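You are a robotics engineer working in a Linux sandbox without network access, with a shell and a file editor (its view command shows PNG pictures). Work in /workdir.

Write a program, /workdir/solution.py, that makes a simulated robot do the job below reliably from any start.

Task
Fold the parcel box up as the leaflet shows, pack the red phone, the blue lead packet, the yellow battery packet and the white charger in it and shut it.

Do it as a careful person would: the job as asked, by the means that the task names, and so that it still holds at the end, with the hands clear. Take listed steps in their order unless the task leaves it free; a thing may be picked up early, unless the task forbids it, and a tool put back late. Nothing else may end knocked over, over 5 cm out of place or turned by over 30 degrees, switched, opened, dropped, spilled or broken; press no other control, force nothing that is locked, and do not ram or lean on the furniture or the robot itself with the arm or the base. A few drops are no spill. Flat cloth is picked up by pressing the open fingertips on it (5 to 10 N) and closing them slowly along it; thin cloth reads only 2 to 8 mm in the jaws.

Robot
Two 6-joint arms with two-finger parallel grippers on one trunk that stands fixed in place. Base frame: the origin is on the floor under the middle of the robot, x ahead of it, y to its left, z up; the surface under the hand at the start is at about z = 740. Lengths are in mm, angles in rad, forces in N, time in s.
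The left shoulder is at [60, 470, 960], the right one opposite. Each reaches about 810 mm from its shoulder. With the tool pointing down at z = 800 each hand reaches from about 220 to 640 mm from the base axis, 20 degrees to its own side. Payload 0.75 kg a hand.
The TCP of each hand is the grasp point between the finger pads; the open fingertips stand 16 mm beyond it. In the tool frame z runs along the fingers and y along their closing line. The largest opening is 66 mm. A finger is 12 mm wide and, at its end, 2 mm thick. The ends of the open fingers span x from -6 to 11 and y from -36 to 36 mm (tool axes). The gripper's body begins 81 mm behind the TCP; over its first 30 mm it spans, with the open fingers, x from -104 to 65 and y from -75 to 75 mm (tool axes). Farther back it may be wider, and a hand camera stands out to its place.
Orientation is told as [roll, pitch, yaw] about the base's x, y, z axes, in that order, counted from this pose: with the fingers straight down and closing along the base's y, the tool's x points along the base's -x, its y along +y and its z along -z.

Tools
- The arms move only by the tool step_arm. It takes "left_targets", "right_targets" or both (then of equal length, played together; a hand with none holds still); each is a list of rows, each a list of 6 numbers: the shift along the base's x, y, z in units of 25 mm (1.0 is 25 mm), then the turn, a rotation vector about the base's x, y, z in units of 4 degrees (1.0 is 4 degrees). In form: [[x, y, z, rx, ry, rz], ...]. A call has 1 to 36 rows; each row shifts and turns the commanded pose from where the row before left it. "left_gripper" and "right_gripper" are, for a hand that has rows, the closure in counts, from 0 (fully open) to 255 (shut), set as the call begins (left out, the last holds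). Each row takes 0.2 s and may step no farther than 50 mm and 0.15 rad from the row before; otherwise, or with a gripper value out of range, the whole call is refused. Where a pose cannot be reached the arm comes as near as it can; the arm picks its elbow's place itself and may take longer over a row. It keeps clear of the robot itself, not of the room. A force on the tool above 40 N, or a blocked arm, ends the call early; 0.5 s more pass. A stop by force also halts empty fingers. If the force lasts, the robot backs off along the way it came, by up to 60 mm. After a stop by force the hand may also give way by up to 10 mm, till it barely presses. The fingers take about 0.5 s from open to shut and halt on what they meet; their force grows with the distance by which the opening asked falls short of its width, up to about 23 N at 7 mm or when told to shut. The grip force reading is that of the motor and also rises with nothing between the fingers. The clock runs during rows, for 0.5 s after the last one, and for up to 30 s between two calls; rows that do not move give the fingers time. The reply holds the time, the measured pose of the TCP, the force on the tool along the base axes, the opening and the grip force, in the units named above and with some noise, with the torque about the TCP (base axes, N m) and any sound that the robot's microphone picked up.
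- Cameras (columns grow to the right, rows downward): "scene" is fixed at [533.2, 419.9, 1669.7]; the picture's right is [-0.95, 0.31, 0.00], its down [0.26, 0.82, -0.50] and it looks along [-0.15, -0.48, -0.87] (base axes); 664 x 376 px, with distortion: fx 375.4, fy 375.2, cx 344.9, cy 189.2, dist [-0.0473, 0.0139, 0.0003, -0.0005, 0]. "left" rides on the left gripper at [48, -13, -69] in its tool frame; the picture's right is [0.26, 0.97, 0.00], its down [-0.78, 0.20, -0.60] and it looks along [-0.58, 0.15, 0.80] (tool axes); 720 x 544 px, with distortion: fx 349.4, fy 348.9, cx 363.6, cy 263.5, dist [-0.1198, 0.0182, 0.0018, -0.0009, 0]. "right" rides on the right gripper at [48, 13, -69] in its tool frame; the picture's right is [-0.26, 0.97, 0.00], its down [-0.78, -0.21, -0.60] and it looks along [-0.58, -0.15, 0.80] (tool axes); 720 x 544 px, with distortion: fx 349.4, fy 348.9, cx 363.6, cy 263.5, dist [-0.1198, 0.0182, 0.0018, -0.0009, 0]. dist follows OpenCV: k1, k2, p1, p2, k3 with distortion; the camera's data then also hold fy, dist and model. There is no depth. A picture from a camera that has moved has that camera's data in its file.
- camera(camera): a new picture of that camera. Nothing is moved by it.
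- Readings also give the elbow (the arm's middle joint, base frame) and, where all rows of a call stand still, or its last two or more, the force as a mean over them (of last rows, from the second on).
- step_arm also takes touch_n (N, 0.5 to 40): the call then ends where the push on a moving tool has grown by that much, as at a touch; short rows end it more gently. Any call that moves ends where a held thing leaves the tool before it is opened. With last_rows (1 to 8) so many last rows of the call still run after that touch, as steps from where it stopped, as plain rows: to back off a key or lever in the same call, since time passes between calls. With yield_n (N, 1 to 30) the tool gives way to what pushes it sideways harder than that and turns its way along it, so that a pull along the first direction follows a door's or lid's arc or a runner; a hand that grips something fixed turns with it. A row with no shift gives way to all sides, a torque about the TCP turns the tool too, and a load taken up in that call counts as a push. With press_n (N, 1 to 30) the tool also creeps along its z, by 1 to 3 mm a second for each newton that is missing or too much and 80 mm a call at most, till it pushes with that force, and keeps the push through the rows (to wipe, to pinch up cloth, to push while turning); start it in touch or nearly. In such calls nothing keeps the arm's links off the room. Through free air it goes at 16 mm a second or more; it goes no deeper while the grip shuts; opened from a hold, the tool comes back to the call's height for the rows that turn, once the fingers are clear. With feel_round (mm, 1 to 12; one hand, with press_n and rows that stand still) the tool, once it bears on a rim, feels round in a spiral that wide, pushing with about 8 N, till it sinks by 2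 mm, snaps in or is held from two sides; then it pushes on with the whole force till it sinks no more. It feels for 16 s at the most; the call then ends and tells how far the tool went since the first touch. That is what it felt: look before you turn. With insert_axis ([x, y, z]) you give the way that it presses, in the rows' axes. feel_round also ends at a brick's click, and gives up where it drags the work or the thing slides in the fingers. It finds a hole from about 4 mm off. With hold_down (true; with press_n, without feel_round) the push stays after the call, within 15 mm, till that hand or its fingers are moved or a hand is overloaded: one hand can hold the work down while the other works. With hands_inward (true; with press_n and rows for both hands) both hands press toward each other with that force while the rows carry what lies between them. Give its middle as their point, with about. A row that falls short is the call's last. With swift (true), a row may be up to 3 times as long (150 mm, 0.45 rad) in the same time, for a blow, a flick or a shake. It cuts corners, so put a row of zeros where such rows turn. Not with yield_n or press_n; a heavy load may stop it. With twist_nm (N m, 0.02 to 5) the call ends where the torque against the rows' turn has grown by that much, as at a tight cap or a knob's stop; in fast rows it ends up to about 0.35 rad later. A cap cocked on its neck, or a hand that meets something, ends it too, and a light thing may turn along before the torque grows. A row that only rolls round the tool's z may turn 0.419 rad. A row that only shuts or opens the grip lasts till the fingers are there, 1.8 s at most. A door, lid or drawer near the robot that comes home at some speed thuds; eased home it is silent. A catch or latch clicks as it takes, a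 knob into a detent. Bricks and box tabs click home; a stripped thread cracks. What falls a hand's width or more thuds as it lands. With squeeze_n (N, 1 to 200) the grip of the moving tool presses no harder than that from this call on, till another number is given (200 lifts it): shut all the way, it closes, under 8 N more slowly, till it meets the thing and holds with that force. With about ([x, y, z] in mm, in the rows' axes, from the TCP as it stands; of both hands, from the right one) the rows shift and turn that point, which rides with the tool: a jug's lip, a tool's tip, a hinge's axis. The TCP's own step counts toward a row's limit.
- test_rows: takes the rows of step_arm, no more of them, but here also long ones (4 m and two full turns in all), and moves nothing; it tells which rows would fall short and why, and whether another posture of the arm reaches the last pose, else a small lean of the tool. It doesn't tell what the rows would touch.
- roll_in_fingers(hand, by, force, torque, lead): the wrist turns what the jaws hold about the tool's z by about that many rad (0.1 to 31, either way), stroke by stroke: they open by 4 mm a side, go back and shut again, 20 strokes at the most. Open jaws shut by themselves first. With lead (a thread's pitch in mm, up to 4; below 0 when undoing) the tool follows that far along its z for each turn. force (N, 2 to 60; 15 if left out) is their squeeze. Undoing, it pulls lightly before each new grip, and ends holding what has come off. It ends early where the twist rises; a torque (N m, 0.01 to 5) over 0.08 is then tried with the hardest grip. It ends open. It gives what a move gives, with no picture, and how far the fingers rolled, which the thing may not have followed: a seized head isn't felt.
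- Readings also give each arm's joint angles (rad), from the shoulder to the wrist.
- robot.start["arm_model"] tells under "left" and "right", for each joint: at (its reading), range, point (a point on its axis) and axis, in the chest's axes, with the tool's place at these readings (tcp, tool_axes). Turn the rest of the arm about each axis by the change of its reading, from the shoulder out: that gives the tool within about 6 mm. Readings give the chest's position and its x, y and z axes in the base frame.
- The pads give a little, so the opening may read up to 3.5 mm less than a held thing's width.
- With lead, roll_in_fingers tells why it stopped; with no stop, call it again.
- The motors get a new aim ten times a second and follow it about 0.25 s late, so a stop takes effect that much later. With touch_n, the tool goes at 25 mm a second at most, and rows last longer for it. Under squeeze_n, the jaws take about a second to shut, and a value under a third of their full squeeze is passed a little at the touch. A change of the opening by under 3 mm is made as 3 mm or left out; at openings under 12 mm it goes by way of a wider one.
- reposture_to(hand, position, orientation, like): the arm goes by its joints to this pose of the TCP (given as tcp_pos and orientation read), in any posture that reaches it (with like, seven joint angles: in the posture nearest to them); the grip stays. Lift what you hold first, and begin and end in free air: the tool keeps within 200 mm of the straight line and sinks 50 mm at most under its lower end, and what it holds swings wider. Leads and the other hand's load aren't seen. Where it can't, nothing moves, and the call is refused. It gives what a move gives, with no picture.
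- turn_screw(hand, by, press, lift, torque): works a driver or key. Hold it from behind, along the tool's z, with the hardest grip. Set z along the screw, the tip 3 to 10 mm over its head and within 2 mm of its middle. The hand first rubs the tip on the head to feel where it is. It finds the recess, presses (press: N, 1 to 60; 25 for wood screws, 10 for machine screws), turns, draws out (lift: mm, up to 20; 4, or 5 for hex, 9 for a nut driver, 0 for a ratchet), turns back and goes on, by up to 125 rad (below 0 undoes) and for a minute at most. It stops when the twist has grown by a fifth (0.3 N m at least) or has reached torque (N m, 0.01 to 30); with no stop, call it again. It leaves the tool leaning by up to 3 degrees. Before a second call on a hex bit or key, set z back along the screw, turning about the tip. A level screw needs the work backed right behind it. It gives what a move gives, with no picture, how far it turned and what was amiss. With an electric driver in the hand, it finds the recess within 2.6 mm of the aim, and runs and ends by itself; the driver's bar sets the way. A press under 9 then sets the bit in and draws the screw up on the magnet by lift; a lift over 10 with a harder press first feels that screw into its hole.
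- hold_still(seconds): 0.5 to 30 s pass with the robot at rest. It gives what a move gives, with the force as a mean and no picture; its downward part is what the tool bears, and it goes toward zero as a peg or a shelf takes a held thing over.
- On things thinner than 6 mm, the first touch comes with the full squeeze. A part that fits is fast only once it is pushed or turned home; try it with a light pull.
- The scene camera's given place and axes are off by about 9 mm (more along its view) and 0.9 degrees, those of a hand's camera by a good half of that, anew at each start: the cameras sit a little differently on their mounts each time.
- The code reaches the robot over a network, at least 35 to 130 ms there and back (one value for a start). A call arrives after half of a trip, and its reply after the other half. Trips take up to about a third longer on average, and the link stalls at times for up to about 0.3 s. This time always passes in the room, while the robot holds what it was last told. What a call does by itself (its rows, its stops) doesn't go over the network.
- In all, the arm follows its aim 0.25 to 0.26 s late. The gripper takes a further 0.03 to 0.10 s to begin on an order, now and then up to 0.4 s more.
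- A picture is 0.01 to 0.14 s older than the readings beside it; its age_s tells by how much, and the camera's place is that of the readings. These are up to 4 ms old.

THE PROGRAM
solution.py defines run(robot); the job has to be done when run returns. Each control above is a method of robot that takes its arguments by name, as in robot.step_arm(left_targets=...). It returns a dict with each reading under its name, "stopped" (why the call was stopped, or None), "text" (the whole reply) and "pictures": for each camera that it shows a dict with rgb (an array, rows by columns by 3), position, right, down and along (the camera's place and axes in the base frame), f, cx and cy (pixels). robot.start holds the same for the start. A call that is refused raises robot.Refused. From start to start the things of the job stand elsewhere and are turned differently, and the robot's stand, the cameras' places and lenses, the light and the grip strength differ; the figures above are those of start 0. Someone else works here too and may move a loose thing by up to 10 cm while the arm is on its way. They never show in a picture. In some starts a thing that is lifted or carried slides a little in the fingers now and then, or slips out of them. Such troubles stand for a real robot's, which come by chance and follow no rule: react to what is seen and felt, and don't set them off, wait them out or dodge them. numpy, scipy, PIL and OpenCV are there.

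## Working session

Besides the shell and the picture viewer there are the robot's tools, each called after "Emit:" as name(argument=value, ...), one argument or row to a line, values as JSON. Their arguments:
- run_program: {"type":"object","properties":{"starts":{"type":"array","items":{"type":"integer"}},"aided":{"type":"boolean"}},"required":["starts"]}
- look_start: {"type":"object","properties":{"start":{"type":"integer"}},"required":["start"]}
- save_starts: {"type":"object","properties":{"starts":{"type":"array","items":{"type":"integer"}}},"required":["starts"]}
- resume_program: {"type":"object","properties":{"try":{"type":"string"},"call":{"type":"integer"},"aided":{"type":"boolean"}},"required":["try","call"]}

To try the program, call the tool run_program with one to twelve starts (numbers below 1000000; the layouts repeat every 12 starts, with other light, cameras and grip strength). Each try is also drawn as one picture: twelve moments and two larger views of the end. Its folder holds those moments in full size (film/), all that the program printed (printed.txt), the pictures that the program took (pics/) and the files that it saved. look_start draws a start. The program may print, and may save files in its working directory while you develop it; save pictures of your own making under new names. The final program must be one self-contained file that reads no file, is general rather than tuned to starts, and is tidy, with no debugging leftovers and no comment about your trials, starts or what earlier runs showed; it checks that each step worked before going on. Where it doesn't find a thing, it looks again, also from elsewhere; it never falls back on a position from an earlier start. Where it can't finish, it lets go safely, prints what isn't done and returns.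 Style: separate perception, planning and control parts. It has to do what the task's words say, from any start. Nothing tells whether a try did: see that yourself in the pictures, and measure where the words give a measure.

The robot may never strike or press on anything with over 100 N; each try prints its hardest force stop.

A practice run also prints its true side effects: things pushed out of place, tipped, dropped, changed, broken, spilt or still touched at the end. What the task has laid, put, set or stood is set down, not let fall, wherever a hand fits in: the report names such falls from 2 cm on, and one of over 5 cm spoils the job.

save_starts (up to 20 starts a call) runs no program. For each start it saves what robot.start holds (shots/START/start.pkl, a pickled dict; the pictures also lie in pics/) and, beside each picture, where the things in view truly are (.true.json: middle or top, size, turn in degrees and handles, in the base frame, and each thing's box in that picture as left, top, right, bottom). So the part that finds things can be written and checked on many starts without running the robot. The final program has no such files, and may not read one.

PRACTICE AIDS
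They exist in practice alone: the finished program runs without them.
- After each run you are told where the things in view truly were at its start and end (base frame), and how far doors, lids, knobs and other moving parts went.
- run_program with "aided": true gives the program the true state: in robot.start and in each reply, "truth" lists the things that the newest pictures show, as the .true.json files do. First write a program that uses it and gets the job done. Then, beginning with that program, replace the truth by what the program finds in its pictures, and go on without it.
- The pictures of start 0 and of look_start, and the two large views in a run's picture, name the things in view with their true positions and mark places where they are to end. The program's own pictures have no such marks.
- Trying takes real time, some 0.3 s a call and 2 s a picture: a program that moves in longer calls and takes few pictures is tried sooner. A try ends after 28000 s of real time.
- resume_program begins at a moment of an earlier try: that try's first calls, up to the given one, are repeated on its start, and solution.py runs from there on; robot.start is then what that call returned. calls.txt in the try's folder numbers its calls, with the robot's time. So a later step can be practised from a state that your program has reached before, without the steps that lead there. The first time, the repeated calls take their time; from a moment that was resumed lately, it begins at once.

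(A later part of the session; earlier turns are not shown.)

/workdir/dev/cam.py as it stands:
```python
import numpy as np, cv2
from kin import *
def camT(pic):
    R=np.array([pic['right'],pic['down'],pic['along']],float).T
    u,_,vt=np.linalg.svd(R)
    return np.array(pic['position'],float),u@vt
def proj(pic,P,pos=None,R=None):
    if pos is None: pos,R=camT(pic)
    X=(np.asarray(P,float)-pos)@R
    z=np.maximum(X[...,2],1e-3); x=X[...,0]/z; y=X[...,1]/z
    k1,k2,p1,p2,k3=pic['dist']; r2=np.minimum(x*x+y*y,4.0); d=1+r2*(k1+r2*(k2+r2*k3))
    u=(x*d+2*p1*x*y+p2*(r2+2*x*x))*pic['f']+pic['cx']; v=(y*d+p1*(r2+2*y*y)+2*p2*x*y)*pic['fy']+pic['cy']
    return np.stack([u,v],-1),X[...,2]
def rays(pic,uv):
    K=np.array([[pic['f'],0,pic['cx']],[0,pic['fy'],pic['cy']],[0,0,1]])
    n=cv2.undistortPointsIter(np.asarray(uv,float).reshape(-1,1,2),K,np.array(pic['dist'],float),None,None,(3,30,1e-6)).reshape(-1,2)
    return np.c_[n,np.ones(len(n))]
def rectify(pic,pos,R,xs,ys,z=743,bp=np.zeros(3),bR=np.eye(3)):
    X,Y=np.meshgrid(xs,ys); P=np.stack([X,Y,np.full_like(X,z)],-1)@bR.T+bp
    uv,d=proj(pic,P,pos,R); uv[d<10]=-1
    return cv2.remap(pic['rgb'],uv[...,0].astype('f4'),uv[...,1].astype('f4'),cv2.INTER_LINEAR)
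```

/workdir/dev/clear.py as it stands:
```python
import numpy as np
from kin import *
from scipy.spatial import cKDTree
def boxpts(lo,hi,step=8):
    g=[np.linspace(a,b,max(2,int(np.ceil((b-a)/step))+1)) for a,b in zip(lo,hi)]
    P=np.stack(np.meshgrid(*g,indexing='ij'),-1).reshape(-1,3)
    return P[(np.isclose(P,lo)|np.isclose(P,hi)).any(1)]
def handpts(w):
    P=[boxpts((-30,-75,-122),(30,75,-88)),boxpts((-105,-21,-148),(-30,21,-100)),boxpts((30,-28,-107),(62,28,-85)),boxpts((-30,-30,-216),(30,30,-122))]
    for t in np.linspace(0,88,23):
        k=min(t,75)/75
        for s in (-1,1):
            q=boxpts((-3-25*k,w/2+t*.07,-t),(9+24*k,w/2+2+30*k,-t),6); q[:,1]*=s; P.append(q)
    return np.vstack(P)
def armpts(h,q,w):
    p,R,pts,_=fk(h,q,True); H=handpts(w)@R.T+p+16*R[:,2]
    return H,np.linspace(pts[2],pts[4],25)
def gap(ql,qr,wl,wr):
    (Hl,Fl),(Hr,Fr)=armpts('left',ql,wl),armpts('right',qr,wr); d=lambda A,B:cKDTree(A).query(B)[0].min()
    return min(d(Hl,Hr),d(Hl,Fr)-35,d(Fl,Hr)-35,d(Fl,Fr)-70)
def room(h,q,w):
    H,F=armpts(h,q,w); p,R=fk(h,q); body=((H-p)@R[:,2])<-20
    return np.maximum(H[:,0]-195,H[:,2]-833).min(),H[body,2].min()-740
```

```bash
cd /workdir; cat dev/ctl.py
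```

```text
import numpy as np, pickle, os, re
from kin import *
from cam import *
import clear
np.set_printoptions(precision=1,suppress=True,linewidth=200)
TIP=16.
def grav(h,q):
    p,R,pts,axs=fk(h,q,True)
    m=[(1,(pts[1]+pts[2])/2,.8),(2,(pts[2]+pts[3])/2,.35),(3,(pts[3]+pts[4])/2,.4),(4,(pts[4]+pts[5])/2,.15),(5,p+R@[-10,0,-105],.65)]
    return np.array([sum(axs[j]@np.cross(c-pts[j],[0,0,-9.81e-3*w]) for k,c,w in m if k>=j) for j in range(6)])
BG=np.array([0,3.3,1.45,12,13,0])*1e-3
CJ=1/np.array([130,250,400,80,80,10.])
class Arm:
    bias=np.zeros(3)
    def __init__(s,h,r):
        s.h=h; s.off=np.zeros(6); s.mnt=np.zeros(6)
        s.read(r); s.qd=s.q.copy(); s.qe=s.q.copy(); s.F=np.zeros(6); s.dirn=np.zeros(6)
        s.x=np.r_[np.zeros(6),np.array([3.3,21,10,4.3,4.5,5.4])*1e-3]
        s.P=np.diag(np.r_[[5.]*3,[.015]*3,np.array([1,4,3,1.5,2,1.5])*1e-3]**2)
        s.cmd=fk(h,s.q-BG*grav(h,s.q))
    def read(s,r):
        p,R=pose(r,s.h); q0=qread(r,s.h); q=ik(s.h,p,R,q0)
        s.q=q0 if q is None or np.abs(q-q0).max()>.01 else q
        s.width=r[s.h+'_gripper_width']; s.force=np.array(r[s.h+'_ft_force'])
    def tip(s,q=None):
        p,R=fk(s.h,(s.q if q is None else q)+s.off); return p+TIP*R[:,2]+s.bias,R
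    def goal(s): return s.tip(s.qd)
    def solve(s,p,R,near=None):
        q=ik(s.h,np.asarray(p,float)-s.bias-TIP*R[:,2],R,(s.qd if near is None else near)+s.off)
        return None if q is None else q-s.off
    def rows(s,qs):
        out=[]
        for q in qs:
            s.qd=q[:6]; s.F=q[6:]; q=s.qd+CJ*(jac(s.h,s.qd).T@s.F)*1e-3
            s.dirn=np.clip(s.dirn+(q-s.qe)/0.003,-1,1); s.qe=q
            p,R=fk(s.h,q-BG*grav(s.h,q)+s.x[6:]*s.dirn)
            p=p-s.x[:3]; R=R@rm(-s.x[3:6])
            d=p-s.cmd[0]; w=rv(R@s.cmd[1].T); k=max(np.linalg.norm(d)/49,np.linalg.norm(w)/.147,1); d/=k; w/=k
            s.cmd=(s.cmd[0]+d,rm(w)@s.cmd[1])
            out.append([float(v) for v in np.r_[d/25,np.degrees(w)/4]])
        return out
    def resync(s):
        s.cmd=fk(s.h,s.q-BG*grav(s.h,s.q)); s.qd=s.q.copy(); s.qe=s.q.copy(); s.F=np.zeros(6); s.x[:6]=0; s.P[:6]=0; s.P[:,:6]=0; s.P[:6,:6]=np.diag(np.r_[[5.]*3,[.015]*3]**2)
    def learn(s):
        pc,Rc=s.cmd[0]+s.x[:3],s.cmd[1]@rm(s.x[3:6]); qc=ik(s.h,pc,Rc,s.q)
        if qc is None: return
        e=s.q-(qc+BG*grav(s.h,s.q)-s.x[6:]*s.dirn)
        Ji=np.linalg.inv(jac(s.h,qc)); H=np.c_[Ji[:,:3],Ji[:,3:]@Rc,-np.diag(s.dirn)]
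        N=np.diag((np.array([1.3,3,4,3,3.5,3.5])*1e-3)**2+(s.x[6:]*(1-np.abs(s.dirn)))**2)
        K=s.P@H.T@np.linalg.inv(H@s.P@H.T+N); s.x=s.x+K@e; s.P=s.P-K@H@s.P
def lerp(a,b,n):
    w=rv(b[1]@a[1].T)
    return [(a[0]+(np.asarray(b[0])-a[0])*i/n,rm(w*i/n)@a[1]) for i in range(1,n+1)]
class Rig:
    def __init__(s,robot,resume=None):
        s.robot=robot; s.n=0; s.snap={}; s.pics=[]; s.st={}
        s.arm={h:Arm(h,robot.start) for h in('left','right')}
        s.r=robot.start
        if resume:
            s.snap={k:v for k,v in pickle.load(open(f'/workdir/runs/{resume[0]}/snap.pkl','rb')).items() if k<=resume[1]}
            s.n=resume[1]; s.arm,s.st=pickle.loads(s.snap[s.n])
            for a in s.arm.values(): a.F=np.r_[a.F,0,0,0][:6]
    def done(s):
        s.n+=1; s.snap[s.n]=pickle.dumps((s.arm,s.st))
    def save(s):
        pickle.dump(s.snap,open('snap.pkl','wb')); pickle.dump(s.pics,open('pics.pkl','wb'))
    def play(s,qs,grip={},free=(),**kw):
        n=max(len(v) for v in qs.values())
        qs={h:list(v)+[v[-1]]*(n-len(v)) for h,v in qs.items()}
        Q={h:[q[:6]+a.off for q in qs[h]] if h in qs else [a.qd+a.off]*n for h,a in s.arm.items()}; ws={h:max(a.width,66*(1-grip[h]/255) if h in grip else 0) for h,a in s.arm.items()}
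        ks=sorted({*range(0,n,3),n-1}); gp=min(clear.gap(Q['left'][k],Q['right'][k],ws['left'],ws['right']) for k in ks); rm_=np.min([clear.room(h,Q[h][k],ws[h]) for h in qs for k in ks],0)
        if gp<12 or rm_[0]<8 or rm_[1]<0: print(f'  !{s.n+1} gap {gp:.0f} deck {rm_[0]:.0f} table {rm_[1]:.0f}')
        i=0; again=0
        while i<n:
            keep={h:np.r_[a.qd,a.F] for h,a in s.arm.items()}
            a={h+'_targets':s.arm[h].rows(v[i:i+36]) for h,v in qs.items()}
            a.update({h+'_gripper':int(g) for h,g in grip.items()})
            s.r=r=s.robot.step_arm(**a,**kw)
            for h in s.arm: s.arm[h].read(r)
            if r['stopped'] and 'measured one' in r['stopped']:
                for h in s.arm: s.arm[h].resync(); print('   resync',h,s.arm[h].force)
            if i+36>=n and not r['stopped']:
                for h in free: s.arm[h].learn()
            s.done()
            extra=[l for l in r['text'].split('\n') if not l.startswith(('left','right','chest','time','truth','stop'))]
            if r['stopped'] or extra: print('  #%d'%s.n,r['stopped'],extra)
            if r['stopped']:
                if 'left the tool' not in r['stopped'] or again>2: break
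                again+=1; i+=int(re.search(r'row (\d+)',r['stopped']).group(1))-1
                for h in s.arm: qs.setdefault(h,[keep[h]]*n)
            else: i+=36
        return r
    def qpath(s,h,poses,step=8,turn=4):
        a=s.arm[h]; cur=a.goal(); q=a.qd; F0=a.F; out=[]
        for b in poses:
            F=np.zeros(6) if len(b)<3 else np.r_[b[2],0,0,0][:6]; b=(np.asarray(b[0],float),b[1])
            n=int(np.ceil(max(np.linalg.norm((F-F0)[:3])/5,np.linalg.norm(b[0]-cur[0])/step,np.degrees(np.linalg.norm(rv(b[1]@cur[1].T)))/turn,1e-3)))
            for i,(p,R) in enumerate(lerp(cur,b,n)):
                q=a.solve(p,R,q)
                if not ok(q,.02): raise RuntimeError(f'unreachable {h} {p} {q}')
                out.append(np.r_[q,F0+(F-F0)*(i+1)/n])
            cur=b; F0=F
        return out
    def line(s,h,poses,step=8,turn=4,grip=None,free=False,**kw):
        return s.play({h:s.qpath(h,poses,step,turn)},{} if grip is None else {h:grip},[h] if free else [],**kw)
    def jpath(s,h,p,R):
        a=s.arm[h]; q=a.solve(p,R)
        if not ok(q,.02): raise RuntimeError(f'unreachable {h} {p} {q}')
        p0,Ra=a.goal()
        n=int(max(np.abs(q-a.qd).max()/.1,np.linalg.norm(p-p0)/28,np.linalg.norm(rv(R@Ra.T))/.095))+1
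        return [np.r_[a.qd+(q-a.qd)*i/n,np.zeros(6)] for i in range(1,n+1)]
    def go(s,h,p,R,grip=None):
        return s.play({h:s.jpath(h,np.array(p,float),R)},{} if grip is None else {h:grip},[h])
    def look(s,c,tag=''):
        r=s.robot.camera(camera=c); s.done(); pic=r['pictures'][c]
        s.truth={t['name'].replace('parcel box ',''):t for t in r.get('truth',[])}
        s.pics.append(dict(c=c,pic=pic,tag=f'{s.n} {tag}',q={h:a.q.copy() for h,a in s.arm.items()},tip={h:a.tip() for h,a in s.arm.items()},width={h:a.width for h,a in s.arm.items()},truth=s.truth))
        return pic
    def say(s,tag,h,truth=True):
        a=s.arm[h]; p,R=a.tip(); g=a.goal()
        t={x['name'].replace('parcel box ',''):x for x in s.r.get('truth',[])}
        b=t.get('parcel box',{})
        print(f'#{s.n}',tag,h[0],p,'err',p-g[0],'F',a.force,'w',a.width,'g',s.r[h+'_grasp_force'],*((b.get('centre'),b.get('yaw'),b.get('tilt'),' '.join(f"{''.join(w[0] for w in k.split()) if ' ' in k else k}={v['now']:.0f}" for k,v in sorted(t.items()) if abs(v.get('now',0))>1.5)) if truth else ()))
def tool(az,tilt,spin=0):
    """fingers lean by tilt from straight down toward azimuth az; spin 0: camera on the trailing (lower) side, closing line level"""
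    return Rz(az)@Ry(-tilt)@Rz(spin)@R0
def cal7(g):
    g.arm['right'].off=np.array([-7.3,-.7,-4.3,68.5,-27.2,-70.8])*1e-3; g.arm['right'].mnt=np.array([3,.1,-6.9,-.0066,-.0021,-.0064])
    g.arm['left'].off=np.array([18.7,4.7,-.2,-70.3,12.6,-15.2])*1e-3; g.arm['left'].mnt=np.array([-4,6,6.3,.0019,-.0018,-.004])
CAMP={'right':np.array([47.9,12.9,-69.6]),'left':np.array([47.2,-12.8,-69.8])}
def truecam(e,mnt,off):
    h=e['c']; p,R=fk(h,e['q'][h]); cp,cR=camT(e['pic']); mp=R.T@(cp-p); mR=R.T@cR
    p,R=fk(h,e['q'][h]+off)
    return p+R@(mp+mnt[:3]),R@rm(mnt[3:])@mR
def at(p,R,pt=(0,0,0),F=(0,0,0)): return (np.asarray(p,float)-R@np.asarray(pt,float),R,np.r_[F,np.cross(R@(np.asarray(pt,float)+[0,0,TIP]),F)])
def boxpose(g,c='scene'):
    g.look(c); b=g.truth['parcel box']; g.st['bp']=np.array(b['centre'][:2]+[740.]); g.st['yaw']=b['yaw']
def B(g,x,y,z): return g.st['bp']+Rz(g.st['yaw'])@np.array([x,y,z],float)
def T(g,az,tilt,spin=0): return tool(az+g.st['yaw'],tilt,spin)

def low(R,w=66):
    """lowest fingertip corner (tool frame)"""
    c=np.array([[x,y*(w/2+e),0] for x in (-3,9) for y in (-1,1) for e in (0,2)]); z=c@R[2]
    return c[z<z.min()+.3].mean(0)
def V(g,x,y,z): return Rz(g.st['yaw'])@np.array([x,y,z],float)
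def press(g,h,p,R,F=12,w=66,grip=0):
    pt=low(R,w); pt[1]*=abs(R[2,1])>.02
    g.go(h,*at(p+[0,0,70],R,pt)[:2],grip=grip)
    g.line(h,[at(p+[0,0,8],R,pt)],step=12,free=True)
    g.line(h,[at(p,R,pt),at(p,R,pt,(0,0,-F))],step=4)
def rise(g,h,dz=70,**k):
    p,R=g.arm[h].goal(); g.line(h,[(p,R),(p+[0,0,dz],R)],step=15,free=True,**k)
def drag(g,h,C,yaw,F=12):
    p,R=g.arm[h].goal(); M=Rz(yaw-g.st['yaw']); C=np.array([*C,740.]); n=8; w=rv(M); ps=[]
    for i in range(1,n+1):
        Mi=rm(w*i/n); ps.append([g.st['bp']+(C-g.st['bp'])*i/n+Mi@(p-g.st['bp']),Mi@R])
    d=ps[-1][0]-p; d=d/max(np.linalg.norm(d),15)*.35*F
    g.line(h,[(a,b,d+[0,0,-F]) for a,b in ps]+[(*ps[-1],(0,0,-F))])
    g.st['bp']=C; g.st['yaw']=yaw
def setF(g,h,F):
    p,R=g.arm[h].goal(); return g.qpath(h,[(p,R,F)])

def sync(g):
    t={x['name'].replace('parcel box ',''):x for x in g.r.get('truth',[])}
    if 'parcel box' in t: b=t['parcel box']; g.st['bp']=np.array(b['centre'][:2]+[740.]); g.st['yaw']=b['yaw']
    else: print('no truth')
def W(g,p,R,pt=(0,0,0),F=(0,0,0)):
    M=Rz(g.st['yaw']); return at(g.st['bp']+M@np.asarray(p,float),M@R,pt,M@np.asarray(F,float))
def count(w): return int(np.clip(255*(1-w/66),0,255))
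def hand(az,roll,flip,lean=0):
    """closing line toward azimuth az; roll>0 moves the wrist against az; flip=+1: camera looks to the left of az"""
    return Rz(az)@Ry(-roll)@tool(90*flip,lean)
def fold(g,h,H,az,L,flip,rounds,tag='',z=2.6):
    n=Rz(az)@np.array([1.,0,0]); H=np.array([*H,z])
    def PB(ro,w,F,d,dz=0):
        R=hand(az,ro,flip); return W(g,H-n*(d+1)+[0,0,dz],R,(3,-np.sign(R[:,1]@n)*(w/2+1),0),(0,0,-F))
    a=g.arm[h]
    for i,(d,sq,ro,wend,hold) in enumerate(rounds):
        if i==0:
            g.go(h,*PB(-2,66,0,d,70)[:2],grip=0); g.line(h,[PB(-2,66,0,d,8)],free=True,step=12)
            g.line(h,[PB(-2,66,0,d),PB(-2,66,20,d)],step=3)
            w=L+d; g.line(h,[PB(-2,w,22,d)]*4,grip=count(w-11),squeeze_n=sq); g.say(tag+' shut',h); print('d',a.width+1.7-L)
            w=a.width+1; g.line(h,[PB(ro,w,22,d)],turn=4)
        else:
            sync(g)
            g.line(h,[PB(0,66,0,d,2),PB(0,66,0,d),PB(0,66,18,d)],step=4); g.say(tag+' down',h)
            g.line(h,[PB(r,w,18,d) for r,w in zip(np.linspace(0,ro,13)[[0,0,0,1,2,3,4,5,6,7,8,9,10,11,12]],np.interp(range(15),[0,3,8,14],[66,60,(54+wend)/2+3,wend]))]+[PB(ro,wend,18,d)]*int(hold*5),grip=count(wend-12),squeeze_n=sq)
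            w=a.width
        g.say(tag+' top',h)
        if i and 0: g.look(h)
        g.line(h,[PB(ro*.8,min(w+25,66),0,d,1),PB(ro*.6,66,0,d,2),PB(0,66,0,d,4)],grip=0,turn=7,step=20); g.say(tag+' rel',h)
    g.line(h,[PB(0,66,0,d,80)],step=15,free=True)

def hold(g,h,xy,az,lean=33,F=22,w=66,z=2.6):
    R=tool(az,lean); pt=(9 if lean>3 else 3,0,0); P=lambda dz,F=0:W(g,[*xy,z+dz],R,pt,(0,0,-F))
    g.go(h,*P(75)[:2],grip=count(w)); g.line(h,[P(8)],step=12,free=True); g.line(h,[P(0),P(0,F)],step=4)
def lift(g,h,H,az,L,flip,tag='',z=2.6,ro=27,sq=16,wait=3,d=None):
    n=Rz(az)@np.array([1.,0,0]); H=np.array([*H,z]); a=g.arm[h]
    if d is None: d=min((66-L)/2,7)
    def PB(ro,w,F,dz=0):
        R=hand(az,ro,flip); return W(g,H-n*(d+1)+[0,0,dz],R,(3,-np.sign(R[:,1]@n)*(w/2+1),0),(0,0,-F))
    g.go(h,*PB(-2,66,0,75)[:2],grip=0); g.line(h,[PB(-2,66,0,8)],free=True,step=12)
    g.line(h,[PB(-2,66,0),PB(-2,66,20)],step=3); g.say(tag+' land',h)
    w=L+d; g.line(h,[PB(-2,w,22)]*4,grip=count(w-11),squeeze_n=sq); g.say(tag+' shut',h); print('d %.1f'%(a.width+1.7-L))
    w=a.width+1; g.line(h,[PB(ro,w,22)]*int(1+wait*5),turn=4); g.say(tag+' top',h)
    g.line(h,[PB(ro*.7,w,8),PB(ro*.4,w,4)],turn=5)
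    g.line(h,[PB(ro*.2,66,0,3),PB(0,66,0,8)],grip=0,turn=5); g.say(tag+' rel',h)
def sweep(g,h,H,az,L,flip,th0,th1,wait,tag='',lean=0,r=40,F=0,first=True):
    n=Rz(az)@np.array([1.,0,0]); H=np.array([*H,1.3]); R=hand(az,-2,flip,lean); pt=(9 if lean>3 else -3 if lean<-3 else 3,np.sign(R[:,1]@n)*33,0)
    P=lambda u,z,F=(0,0,0):W(g,H+n*u+[0,0,z],R,pt,F); c=lambda t:np.cos(np.radians(t)); s=lambda t:np.sin(np.radians(t))
    ps=[]
    for t in np.r_[np.arange(th0,th1,10),th1]:
        if t<=90: k=L-7; ps.append(P(k*c(t),max(k*s(t)-(k-r)*1.5,1)))
        else: ps.append(P(r*c(t)+1.3*s(t),r*s(t)-1.3*c(t)))
    g.line(h,[P(L*c(th0)+9,max(L*s(th0)-12,1)+8),P(L*c(th0)+9,max(L*s(th0)-12,1))],grip=0)
    g.line(h,ps,step=10); g.say(tag+' over',h)
    if F: g.line(h,[P(r*c(th1),r*s(th1)+1.3,(0,0,-F))]); g.say(tag+' press',h)
    p=g.arm[h].goal()
    g.line(h,[(*p,g.arm[h].F)]*int(wait*5+1))
    g.line(h,[P(r*c(t)+3*s(t),r*s(t)-3*c(t)) for t in np.arange(th1-20,85,-20)]+[P(18,r),P(25,L+20)],step=14,free=True); g.say(tag+' rest',h)
def park(g,h):
    s=1 if h=='left' else -1; p,R=g.arm[h].goal()
    if p[2]<850: g.line(h,[(np.r_[p[:2],850],R)],step=25)
    g.go(h,[400,200 if s>0 else -400,900],tool(-90*s,10))
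def ear(g,h,sx,sy,e0=-18,e1=115,wait=4,lean=30,r=42,z=9):
    R=tool(-90*sy,lean); pt=(-3,np.sign(R[0,1]*sx)*33,0)
    def P(e,o=1.3,z=z):
        c,s=np.cos(np.radians(e)),np.sin(np.radians(e))
        return W(g,[sx*(101.5-r*s+o*c),sy*(78.3+r*c+o*s),z+6],R,pt)
    g.go(h,*P(e0,14,80)[:2],grip=0); g.line(h,[P(e0,14)],step=12,free=True)
    g.line(h,[P(e) for e in np.linspace(e0,e1,10)]+[P(e1)]*int(wait*5),step=10); g.say(f'ear{sx}{sy} in',h)
    g.line(h,[P(90),P(50,6),P(50,10,80)],step=15,free=True); g.say(f'ear{sx}{sy} rest',h)
cs=lambda t:(np.cos(np.radians(t)),np.sin(np.radians(t)))
def strip(g,h,flip=-1,x=0,y0=-81.7,az=-90,L=114.5,top=88,wait=4,push=14):
    n=Rz(az)@np.array([1.,0,0]); H=np.array([x,y0,1.3]); R=hand(az,-10,flip); pt=(3,np.sign(R[:,1]@n)*33,0)
    P=lambda u,z,Fu=0,Fz=0:W(g,H+n*u+[0,0,z],hand(az,np.interp(u,[20,90],[-22,-10]),flip),pt,n*Fu+[0,0,Fz])
    g.go(h,*P(L+9,75)[:2],grip=0); g.line(h,[P(L+9,7)],step=12,free=True)
    g.line(h,[P(L+9,-1.3),P(L+9,-1.3,0,-6),P(L,-1.3,-push,-6)],step=3); g.say('push',h)
    ps=[]
    for t in (2,5,10,15,20):
        c,s=cs(t); f=np.interp(t,[2,20],[push*.8,7]); ps.append(P(L*c,L*s-1.3,-f*c,3-f*s))
    g.line(h,ps,step=5); g.say('20',h); ps=[]
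    for t in np.r_[30:top:10,top]:
        c,s=cs(t); ps.append(P(L*c,L*s-np.interp(t,[20,60],[2,18]),np.interp(t,[20,60,80],[-6,-2,0])))
    g.line(h,ps+[ps[-1]]*int(wait*5),step=10); g.say('top',h)
    g.line(h,[P(50,L*.8),P(L*.85,L*.7),P(L*.85,L+5)],step=15,free=True); g.say('rest',h)
def roll(g,h,flip=-1,lean=22,x=0):
    az=-90; n=Rz(az)@np.array([1.,0,0]); H=np.array([x,-81.7,1.3])
    def P(u,z,ro,y,F=0):
        R=hand(az,ro,flip,lean); return W(g,H+n*u+[0,0,z],R,(6,np.sign(R[:,1]@n)*y,0),n*F)
    g.line(h,[P(100,118,-18,-35),P(100,62,-18,-35)],step=15,free=True,grip=0)
    g.line(h,[P(95*cs(t)[0],95*cs(t)[1],-18,-35) for t in (45,60,75,90)],step=10); g.say('wall',h)
    for fs in ((15,30,45),(60,75,90),(100,)):
        g.line(h,[P(-40*cs(f)[1],55+40*cs(f)[0],-18,-34,0) for f in fs],step=8); g.say(f'f{fs[-1]}',h)
    g.look('right')
    for w,z,ro in ((42,34,-18),(34,27,-10),(24,23,-5),(14,21,0)):
        g.line(h,[P(0,z,ro,w/2)]*3,grip=count(w),squeeze_n=200); g.say(f'w{w}',h)
        if w==42: rise(g,'right',70); g.line('right',[W(g,[0,110,90],tool(-90,25))],step=20)
    g.line(h,[P(-1,20,0,5)]*8,grip=255); g.say('shut',h); g.look('right')
    g.line(h,[P(-3.3,20,0,0)]*3,grip=count(30)); g.line(h,[P(-3.3,85,0,0)],step=15,free=True); g.say('rest',h)

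def inbox(g,h,pt):
    p,R=g.arm[h].tip(); return Rz(-g.st['yaw'])@(p+R@np.array(pt,float)-g.st['bp'])
def sweep(g,h,H,az,L,flip,th0,th1,wait,tag='',lean=0,r=42):
    n=Rz(az)@np.array([1.,0,0]); H=np.array([*H,1.3]); R=hand(az,-2,flip,lean); pt=(9 if lean>3 else -3 if lean<-3 else 3,np.sign(R[:,1]@n)*33,0)
    P=lambda u,z,F=(0,0,0):W(g,H+n*u+[0,0,z],R,pt,F); c=lambda t:np.cos(np.radians(t)); s=lambda t:np.sin(np.radians(t))
    ps=[]
    for t in np.r_[np.arange(th0,th1,10),th1]:
        if t<=90: k=L-7; ps.append(P(k*c(t),max(k*s(t)-(k-r)*1.5,1)))
        else: ps.append(P(r*c(t)+1.3*s(t),r*s(t)-1.3*c(t)))
    g.line(h,[P(L*c(th0)+9,max(L*s(th0)-12,1)+8),P(L*c(th0)+9,max(L*s(th0)-12,1))],grip=0)
    g.line(h,ps,step=10); F=np.zeros(2); t=th1; T=np.array([r*c(t)+1.3*s(t),r*s(t)-1.3*c(t)]); held=0
    for i in range(14):
        b=inbox(g,h,pt)-H; m=np.array([b@n,b[2]]); th=np.degrees(np.arctan2(m[1],m[0])+np.arcsin(1.3/np.linalg.norm(m)))%360
        if i==0 or held>=wait/1.5-1: g.say(f'{tag} th {th:.0f} r {np.linalg.norm(m):.0f} F {F}',h)
        if abs(th-th1)>2: F+=.6*(T-m); F*=min(1,22/np.linalg.norm(F))
        else: held+=1
        if held>=wait/1.5: break
        g.line(h,[P(*T,n*F[0]+[0,0,F[1]])]*5)
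    g.line(h,[P(*T)]+[P(r*c(t)+3*s(t),r*s(t)-3*c(t)) for t in np.arange(th1-20,105,-20)]+[P(-8,r),P(-8,L+8),P(15,L+25)],step=14,free=True); g.say(tag+' rest',h)
def ear(g,h,sx,sy,e0=-28,lean=30,r=42,z=15,wend=20,wait=6):
    R=tool(-90*sy,lean); sg=np.sign(R[0,1]*sx)
    Q=lambda u,v,y,z=z:W(g,[sx*(101.5-u),sy*(78.3-v),z],R,(-3,sg*y,0))
    def P(e,o=1.3,z=z):
        c,s=cs(e); return Q(r*s-o*c,-r*c-o*s,33,z)
    g.go(h,*P(e0,12,85)[:2],grip=0); g.line(h,[P(e0,12)],step=12,free=True)
    g.line(h,[P(e) for e in np.linspace(e0,108,9)]+[P(108)]*6,step=10); g.say(f'ear{sx}{sy} in',h)
    g.line(h,[Q(40,-66,33),Q(30,-66,-33),Q(30,0,-33),Q(30,30,-33)],step=12); g.say('pass2',h)
    g.line(h,[Q(wend/2-1.3,38,0)]*int(wait*5),grip=count(wend)); g.say('pinch',h)
    g.line(h,[Q(20,45,0),Q(-8,45,33,45),Q(4,45,33,45),Q(4,45,33,45),Q(-4,45,33,50),Q(-4,45,33,85)],grip=0,step=12,free=True); g.say('rest',h)

def front(g,h,flip=-1,x=0,skip=0):
    az=-90; n=Rz(az)@np.array([1.,0,0]); H=np.array([x,-81.7,1.3])
    if not skip: lift(g,h,(x,-136.7),az,59.5,flip,'inner',d=1,ro=25); sync(g)
    def P(u,z,ro,y,F=(0,0)):
        R=hand(az,ro,flip); return W(g,H+n*u+[0,0,z],R,(3,np.sign(R[:,1]@n)*y,0),n*F[0]+[0,0,F[1]])
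    L=56; r=38; k=L-7
    g.line(h,[P(58+L+8,9,-2,33),P(58+L+8,1,-2,33)],grip=0)
    g.line(h,[P(58+L*cs(t)[0],L*cs(t)[1]-d,-2,33,(-F,0)) for t,d,F in ((10,8.7,5),(20,8.7,5),(35,9,4),(50,10,3))],step=6); g.say('sweep50',h)
    g.line(h,[P(58+L*cs(t)[0],L*cs(t)[1]-d,-2,33,(-F,0)) for t,d,F in ((65,15,2),(80,20,1),(90,22,0))],step=8); g.say('sweep',h)
    g.line(h,[P(58,33,0,0)]*7,grip=255,squeeze_n=200); g.say('pinch',h)
    def C(fw,ps,F=0): return P(57*cs(fw)[0]+33*cs(ps)[0],57*cs(fw)[1]+33*cs(ps)[1],ps-90,0,(-F*cs(fw)[1],F*cs(fw)[0]))
    g.line(h,[C(5,90,4),C(15,90,6),C(30,90,4)],step=5); g.say('30',h)
    g.line(h,[C(45,90,3),C(60,90,2),C(75,86,2)]+[C(90,84,2)]*20,step=8); g.say('up',h)
    g.line(h,[C(70,90),P(30,80,0,0)],step=10); g.line(h,[P(30,80,0,0),P(30,80,0,0),P(30,120,-5,0)],grip=0,step=15,free=True); g.say('let go',h)
def roll(g,h,flip=-1,lean=0,x=0):
    az=-90; n=Rz(az)@np.array([1.,0,0]); H=np.array([x,-81.7,1.3])
    def P(u,z,ro,y,F=0):
        R=hand(az,ro,flip,lean); return W(g,H+n*u+[0,0,z],R,(6,np.sign(R[:,1]@n)*y,0),n*F)
    C=lambda fw,ps,r=40:P(56*cs(fw)[0]+r*cs(ps)[0],56*cs(fw)[1]+r*cs(ps)[1],-18,-35)
    g.line(h,[P(65,135,-18,-35),P(65,82,-18,-35)],step=15,free=True,grip=0)
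    for cfg in (((52,90),(70,110)),((85,140),(88,165)),((88,190),)):
        g.line(h,[C(*c) for c in cfg],step=8); g.say(f'{cfg[-1]}',h)
    g.look('right'); p,R=g.arm['right'].goal(); g.line('right',[(p,R),W(g,[0,30,20],tool(-90,33)),W(g,[0,110,90],tool(-90,25))],step=20); g.say('alone',h)
    for w,z,ro in ((42,34,-18),(34,27,-10),(24,23,-5),(14,21,0)):
        g.line(h,[P(0,z,ro,w/2)]*3,grip=count(w),squeeze_n=200); g.say(f'w{w}',h)
    g.line(h,[P(-1,20,0,5)]*8,grip=255); g.say('shut',h); g.look('right')
    g.line(h,[P(-3.3,20,0,0)]*3,grip=count(30)); g.line(h,[P(-3.3,85,0,0)],step=15,free=True); g.say('rest',h)

def FP(g,x=0,flip=-1,lean=0):
    az=-90; n=Rz(az)@np.array([1.,0,0]); H=np.array([x,-81.7,1.3])
    def P(u,z,ro,y,F=(0,0)):
        R=hand(az,ro,flip,lean); return W(g,H+n*u+[0,0,z],R,(3,np.sign(R[:,1]@n)*y,0),n*F[0]+[0,0,F[1]])
    return P

def hold(g,h,xy,az,lean=33,F=22,w=66,z=2.6,spin=0):
    R=tool(az,lean,spin); pt=((-3 if spin else 9) if lean>3 else 3,0,0); P=lambda dz,F=0:W(g,[*xy,z+dz],R,pt,(0,0,-F))
    g.go(h,*P(75)[:2],grip=count(w)); g.line(h,[P(8)],step=12,free=True); g.line(h,[P(0),P(0,F)],step=4)
def BP(g,flip=1,x=0,lean=0):
    """poses in the lid's plane of motion: y,z in box frame; pad>0 = outer finger"""
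    n=np.array([0,1.,0])
    def P(y,z,ro,pad,F=(0,0)):
        R=hand(90,ro,flip,lean); return W(g,[x,y,z],R,(3,np.sign(R[:,1]@n)*pad,0),[0,F[0],F[1]])
    return P
def back(g,h,flip=1,lam=40):
    P=BP(g,flip); L=257.4; y0=81.6
    g.go(h,*P(y0+L+10,75,-10,33)[:2],grip=0); g.line(h,[P(y0+L+10,8,-10,33)],step=12,free=True)
    g.line(h,[P(y0+L+10,0,-10,33),P(y0+L+10,0,-10,33,(0,-6)),P(y0+L,0,-10,33,(-9,-6))],step=3); g.say('push',h)
    def E(t,f,d): c,s=cs(t); return P(y0+L*c,L*s-d,-10,33,(-f*c,2-f*s))
    g.line(h,[E(2,8,0),E(5,6,0),E(10,5,0),E(20,4,1)],step=6); g.say('20',h)
    g.line(h,[E(t,f,d) for t,f,d in ((30,3,4),(40,2,8),(50,1,12),(60,0,16))],step=12); g.say('60',h)
    g.line(h,[E(t,0,20) for t in (70,80,88)],step=12); g.say('88',h)
    def Q(l,w): c,s=cs(l); return P(y0-182*s+1.3*c,56.5+182*c,-10-l*.5,w/2)
    g.line(h,[Q(0,30)]*3,grip=count(30))
    for l in (15,30,lam): g.line(h,[Q(l-7,30),Q(l,30)],step=8); g.say(f'lid{l}',h)
    g.line(h,[Q(lam,30)]*15); g.line(h,[Q(20,30),Q(0,30)]+[P(y0+237*cs(t)[0],237*cs(t)[1],-10,15) for t in (80,70)]+[P(y0+290*cs(65)[0],290*cs(65)[1],-10,15)],step=14,free=True); g.say('rest',h)
def back(g,h,flip=1,lam=40):
    P=BP(g,flip); y0=81.6
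    g.line(h,[P(352,40,-20,33),P(352,14,-42,33)],step=12,turn=6); g.line(h,[P(350,4,-42,33)],step=5,free=True)
    def E(t,r,ro): c,s=cs(t); return P(y0+r*c,r*s+3,ro,33)
    g.line(h,[E(0,242,-42)],step=6); g.say('under',h)
    g.line(h,[E(5,241,-42),E(10,240,-42),E(20,238,-42)],step=8); g.say('20',h)
    g.line(h,[E(30,236,-40),E(40,234,-35),E(50,232,-30),E(60,232,-25)],step=12); g.say('60',h)
    g.line(h,[E(70,232,-20),E(80,232,-20),E(90,232,-20)],step=12); g.say('90',h)
    def Q(l,w): c,s=cs(l); return P(y0-177*s,56.5+177*c,-20-l*.3,w/2)
    g.line(h,[Q(0,34)]*3,grip=count(34))
    for l in (15,30,lam): g.line(h,[Q(l-7,34),Q(l,34)],step=8); g.say(f'lid{l}',h)
    g.line(h,[Q(lam,34)]*15); g.line(h,[Q(20,34),Q(0,34)]+[P(y0+232*cs(t)[0],232*cs(t)[1],-20,17) for t in (80,70)]+[P(y0+300*cs(65)[0],300*cs(65)[1],-10,17)],step=14,free=True); g.say('rest',h)
def tow(g,h,C,yaw,lean=15):
    """pinch the front wall and pull the box to C"""
    P=FP(g,lean=0); g.go(h,*P(-3.3,120,0,0)[:2],grip=count(50)); g.line(h,[P(-3.3,70,0,0)],step=12,free=True); g.line(h,[P(-3.3,35,0,0)],step=8,free=True)
    g.line(h,[P(-3.3,35,0,0)]*5,grip=255,squeeze_n=200); g.say('pinched',h)
    g.st['bp']=np.array([*C,740.]); g.st['yaw']=yaw; P=FP(g)
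    g.line(h,[P(-3.3,35,0,0)],step=10); g.say('towed',h)
    g.line(h,[P(-3.3,35,0,0)]*3,grip=count(50)); g.line(h,[P(-3.3,110,0,0)],step=15,free=True); g.say('free',h)
def pack(g,h,it,xy,lean=14):
    a=g.arm[h]; c=np.array([*it['centre'][:2],740.]); w,l,ht=it['size']; zt=ht/2-2; best=None
    for az in (it['yaw']+90,it['yaw']-90):
        for sp in (0,180):
            R=tool(az,lean,sp); q=a.solve(c+[0,0,zt],R); q2=a.solve(*W(g,[*xy,zt],tool(90,lean,sp))[:2])
            if ok(q,.1) and ok(q2,.05):
                s=np.abs(q-q2)[3:].sum()+sp/90
                if best is None or s<best[0]: best=(s,R,sp)
    _,R,sp=best; pt=(3,0,0)
    g.go(h,*at(c+[0,0,130],R,pt)[:2],grip=0); g.line(h,[at(c+[0,0,40],R,pt)],step=14,free=True); g.line(h,[at(c+[0,0,zt],R,pt)],step=8)
    g.line(h,[at(c+[0,0,zt],R,pt)]*5,grip=255,squeeze_n=200); g.say('grip',h,False)
    g.line(h,[at(c+[0,0,110],R,pt)],step=12); Q=lambda z:W(g,[*xy,z+zt+2.6],tool(90,lean,sp),pt)
    g.go(h,*Q(100)[:2]); g.line(h,[Q(35)],step=12,free=True); g.line(h,[Q(-2)],step=5); g.say('down',h,False)
    g.line(h,[Q(-1)]*2,grip=count(w+6)); g.line(h,[Q(100)],step=12,free=True)
    for t in g.r['truth']:
        if t['name']==it['name']: print(t['name'],Rz(-g.st['yaw'])@(np.array(t['centre'])-g.st['bp']),t['yaw'],t['tilt'],'want',xy)
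def local(g,h,ymin=137):
    import flatfit
    a=g.arm[h]; pic=g.look(h,'local')
    if not pic: return
    sync(g); e=g.pics[-1]; pos,R=truecam(e,a.mnt,a.off); M=Rz(g.st['yaw']); p0,R0_=M.T@(pos-g.st['bp']),M.T@R
    S=flatfit.segs; flatfit.segs=lambda:np.array([s for s in S() if s[:,1].min()>ymin and not any(k*s[:,0].min()>97 and k*s[:,0].max()>97 for k in g.st.get('up',()))])
    p1,R1,d=flatfit.fit(pic,p0,R0_,flatfit.feats(pic),(50,30,20,12,8,5,4)); flatfit.segs=S
    t=M.T@(a.tip()[0]-a.bias-g.st['bp']); t1=p1+R1@R0_.T@(t-p0); a.bias=M@(t1-t)
    print('local',h,a.bias,'rot',np.degrees(M@rv(R1@R0_.T)),len(d['px']),'%.2f'%np.median(np.abs(d['px'])),np.sqrt(np.diag(d['cov']))[:3])
def over(g,h,H,az,L,flip,th0,th1,wait,tag=''):
    sweep(g,h,H,az,L,flip,th0,th1,wait,tag,r=L-11)
def boxpose(g,c='scene'):
    g.look(c); sync(g)
def lift(g,h,H,az,L,flip,tag='',z=2.6,ro=32,sq=18,wait=2,d=None):
    n=Rz(az)@np.array([1.,0,0]); H=np.array([*H,z]); a=g.arm[h]
    if d is None: d=min((66-L)/2,7)
    def PB(ro,w,F,dz=0,Fl=0):
        R=hand(az,ro,flip); return W(g,H-n*(d+1)+[0,0,dz],R,(3,-np.sign(R[:,1]@n)*(w/2+1),0),np.array([0,0,-F])-n*Fl)
    g.go(h,*PB(-2,66,0,75)[:2],grip=0); g.line(h,[PB(-2,66,0,8)],free=True,step=12)
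    g.line(h,[PB(-2,66,0),PB(-2,66,20)],step=3)
    w=L+d; g.line(h,[PB(-2,w,22,0,4)]*5,grip=count(w-20),squeeze_n=sq); g.say(tag+' shut',h)
    w=a.width+1; g.line(h,[PB(ro*.6,w-1,22,0,4)]+[PB(ro,w-3,22,0,4)]*int(1+wait*5),turn=4); g.say(tag+' top',h)
    g.line(h,[PB(ro*.7,w,8),PB(ro*.4,w,4)],turn=5,squeeze_n=6)
    g.line(h,[PB(ro*.2,66,0,3),PB(0,66,0,8)],grip=0,turn=5); g.say(tag+' rel',h)
def flapsweep(g,h,th0=19,th1=105,w=24):
    P=BP(g,1); L=48.5; y0=290.5
    E=lambda t,d,F=0:P(y0+L*cs(t)[0]+d*.47,1.3+L*cs(t)[1]-d,-25,w/2,(-F,0))
    g.go(h,*P(y0+L+14,90,-25,w/2)[:2],grip=count(w)); g.line(h,[P(y0+L+14,8,-25,w/2)],step=12,free=True)
    g.line(h,[E(th0,9,3),E(35,9,3),E(50,10,2)]+[P(y0+37*cs(t)[0]+1.3,1.3+37*cs(t)[1],-25,w/2,(-2,0)) for t in (65,80,95)+(th1,)*20],step=7); g.say('flap',h)
    g.line(h,[P(y0+25,38,-25,w/2),P(y0+45,30,-25,w/2),P(y0+80,30,-25,w/2)] if 0 else [P(y0+8,40,-25,w/2),P(y0+22,62,-25,w/2),P(y0+50,110,-25,w/2)],step=12,free=True); g.say('flap rest',h)
def lidpt(bw,lam,r,o=1.3):
    c,s=cs(bw); c2,s2=cs(bw+lam); return np.array([0,81.6+55.2*c+r*c2+o*s2,1.3+55.2*s+r*s2-o*c2])
def flappt(al,ph,l,o=1.3):
    c,s=cs(ph-al); return lidpt(90,90-al,153.7,0)+[0,-l*c-o*s,-l*s+o*c]
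```

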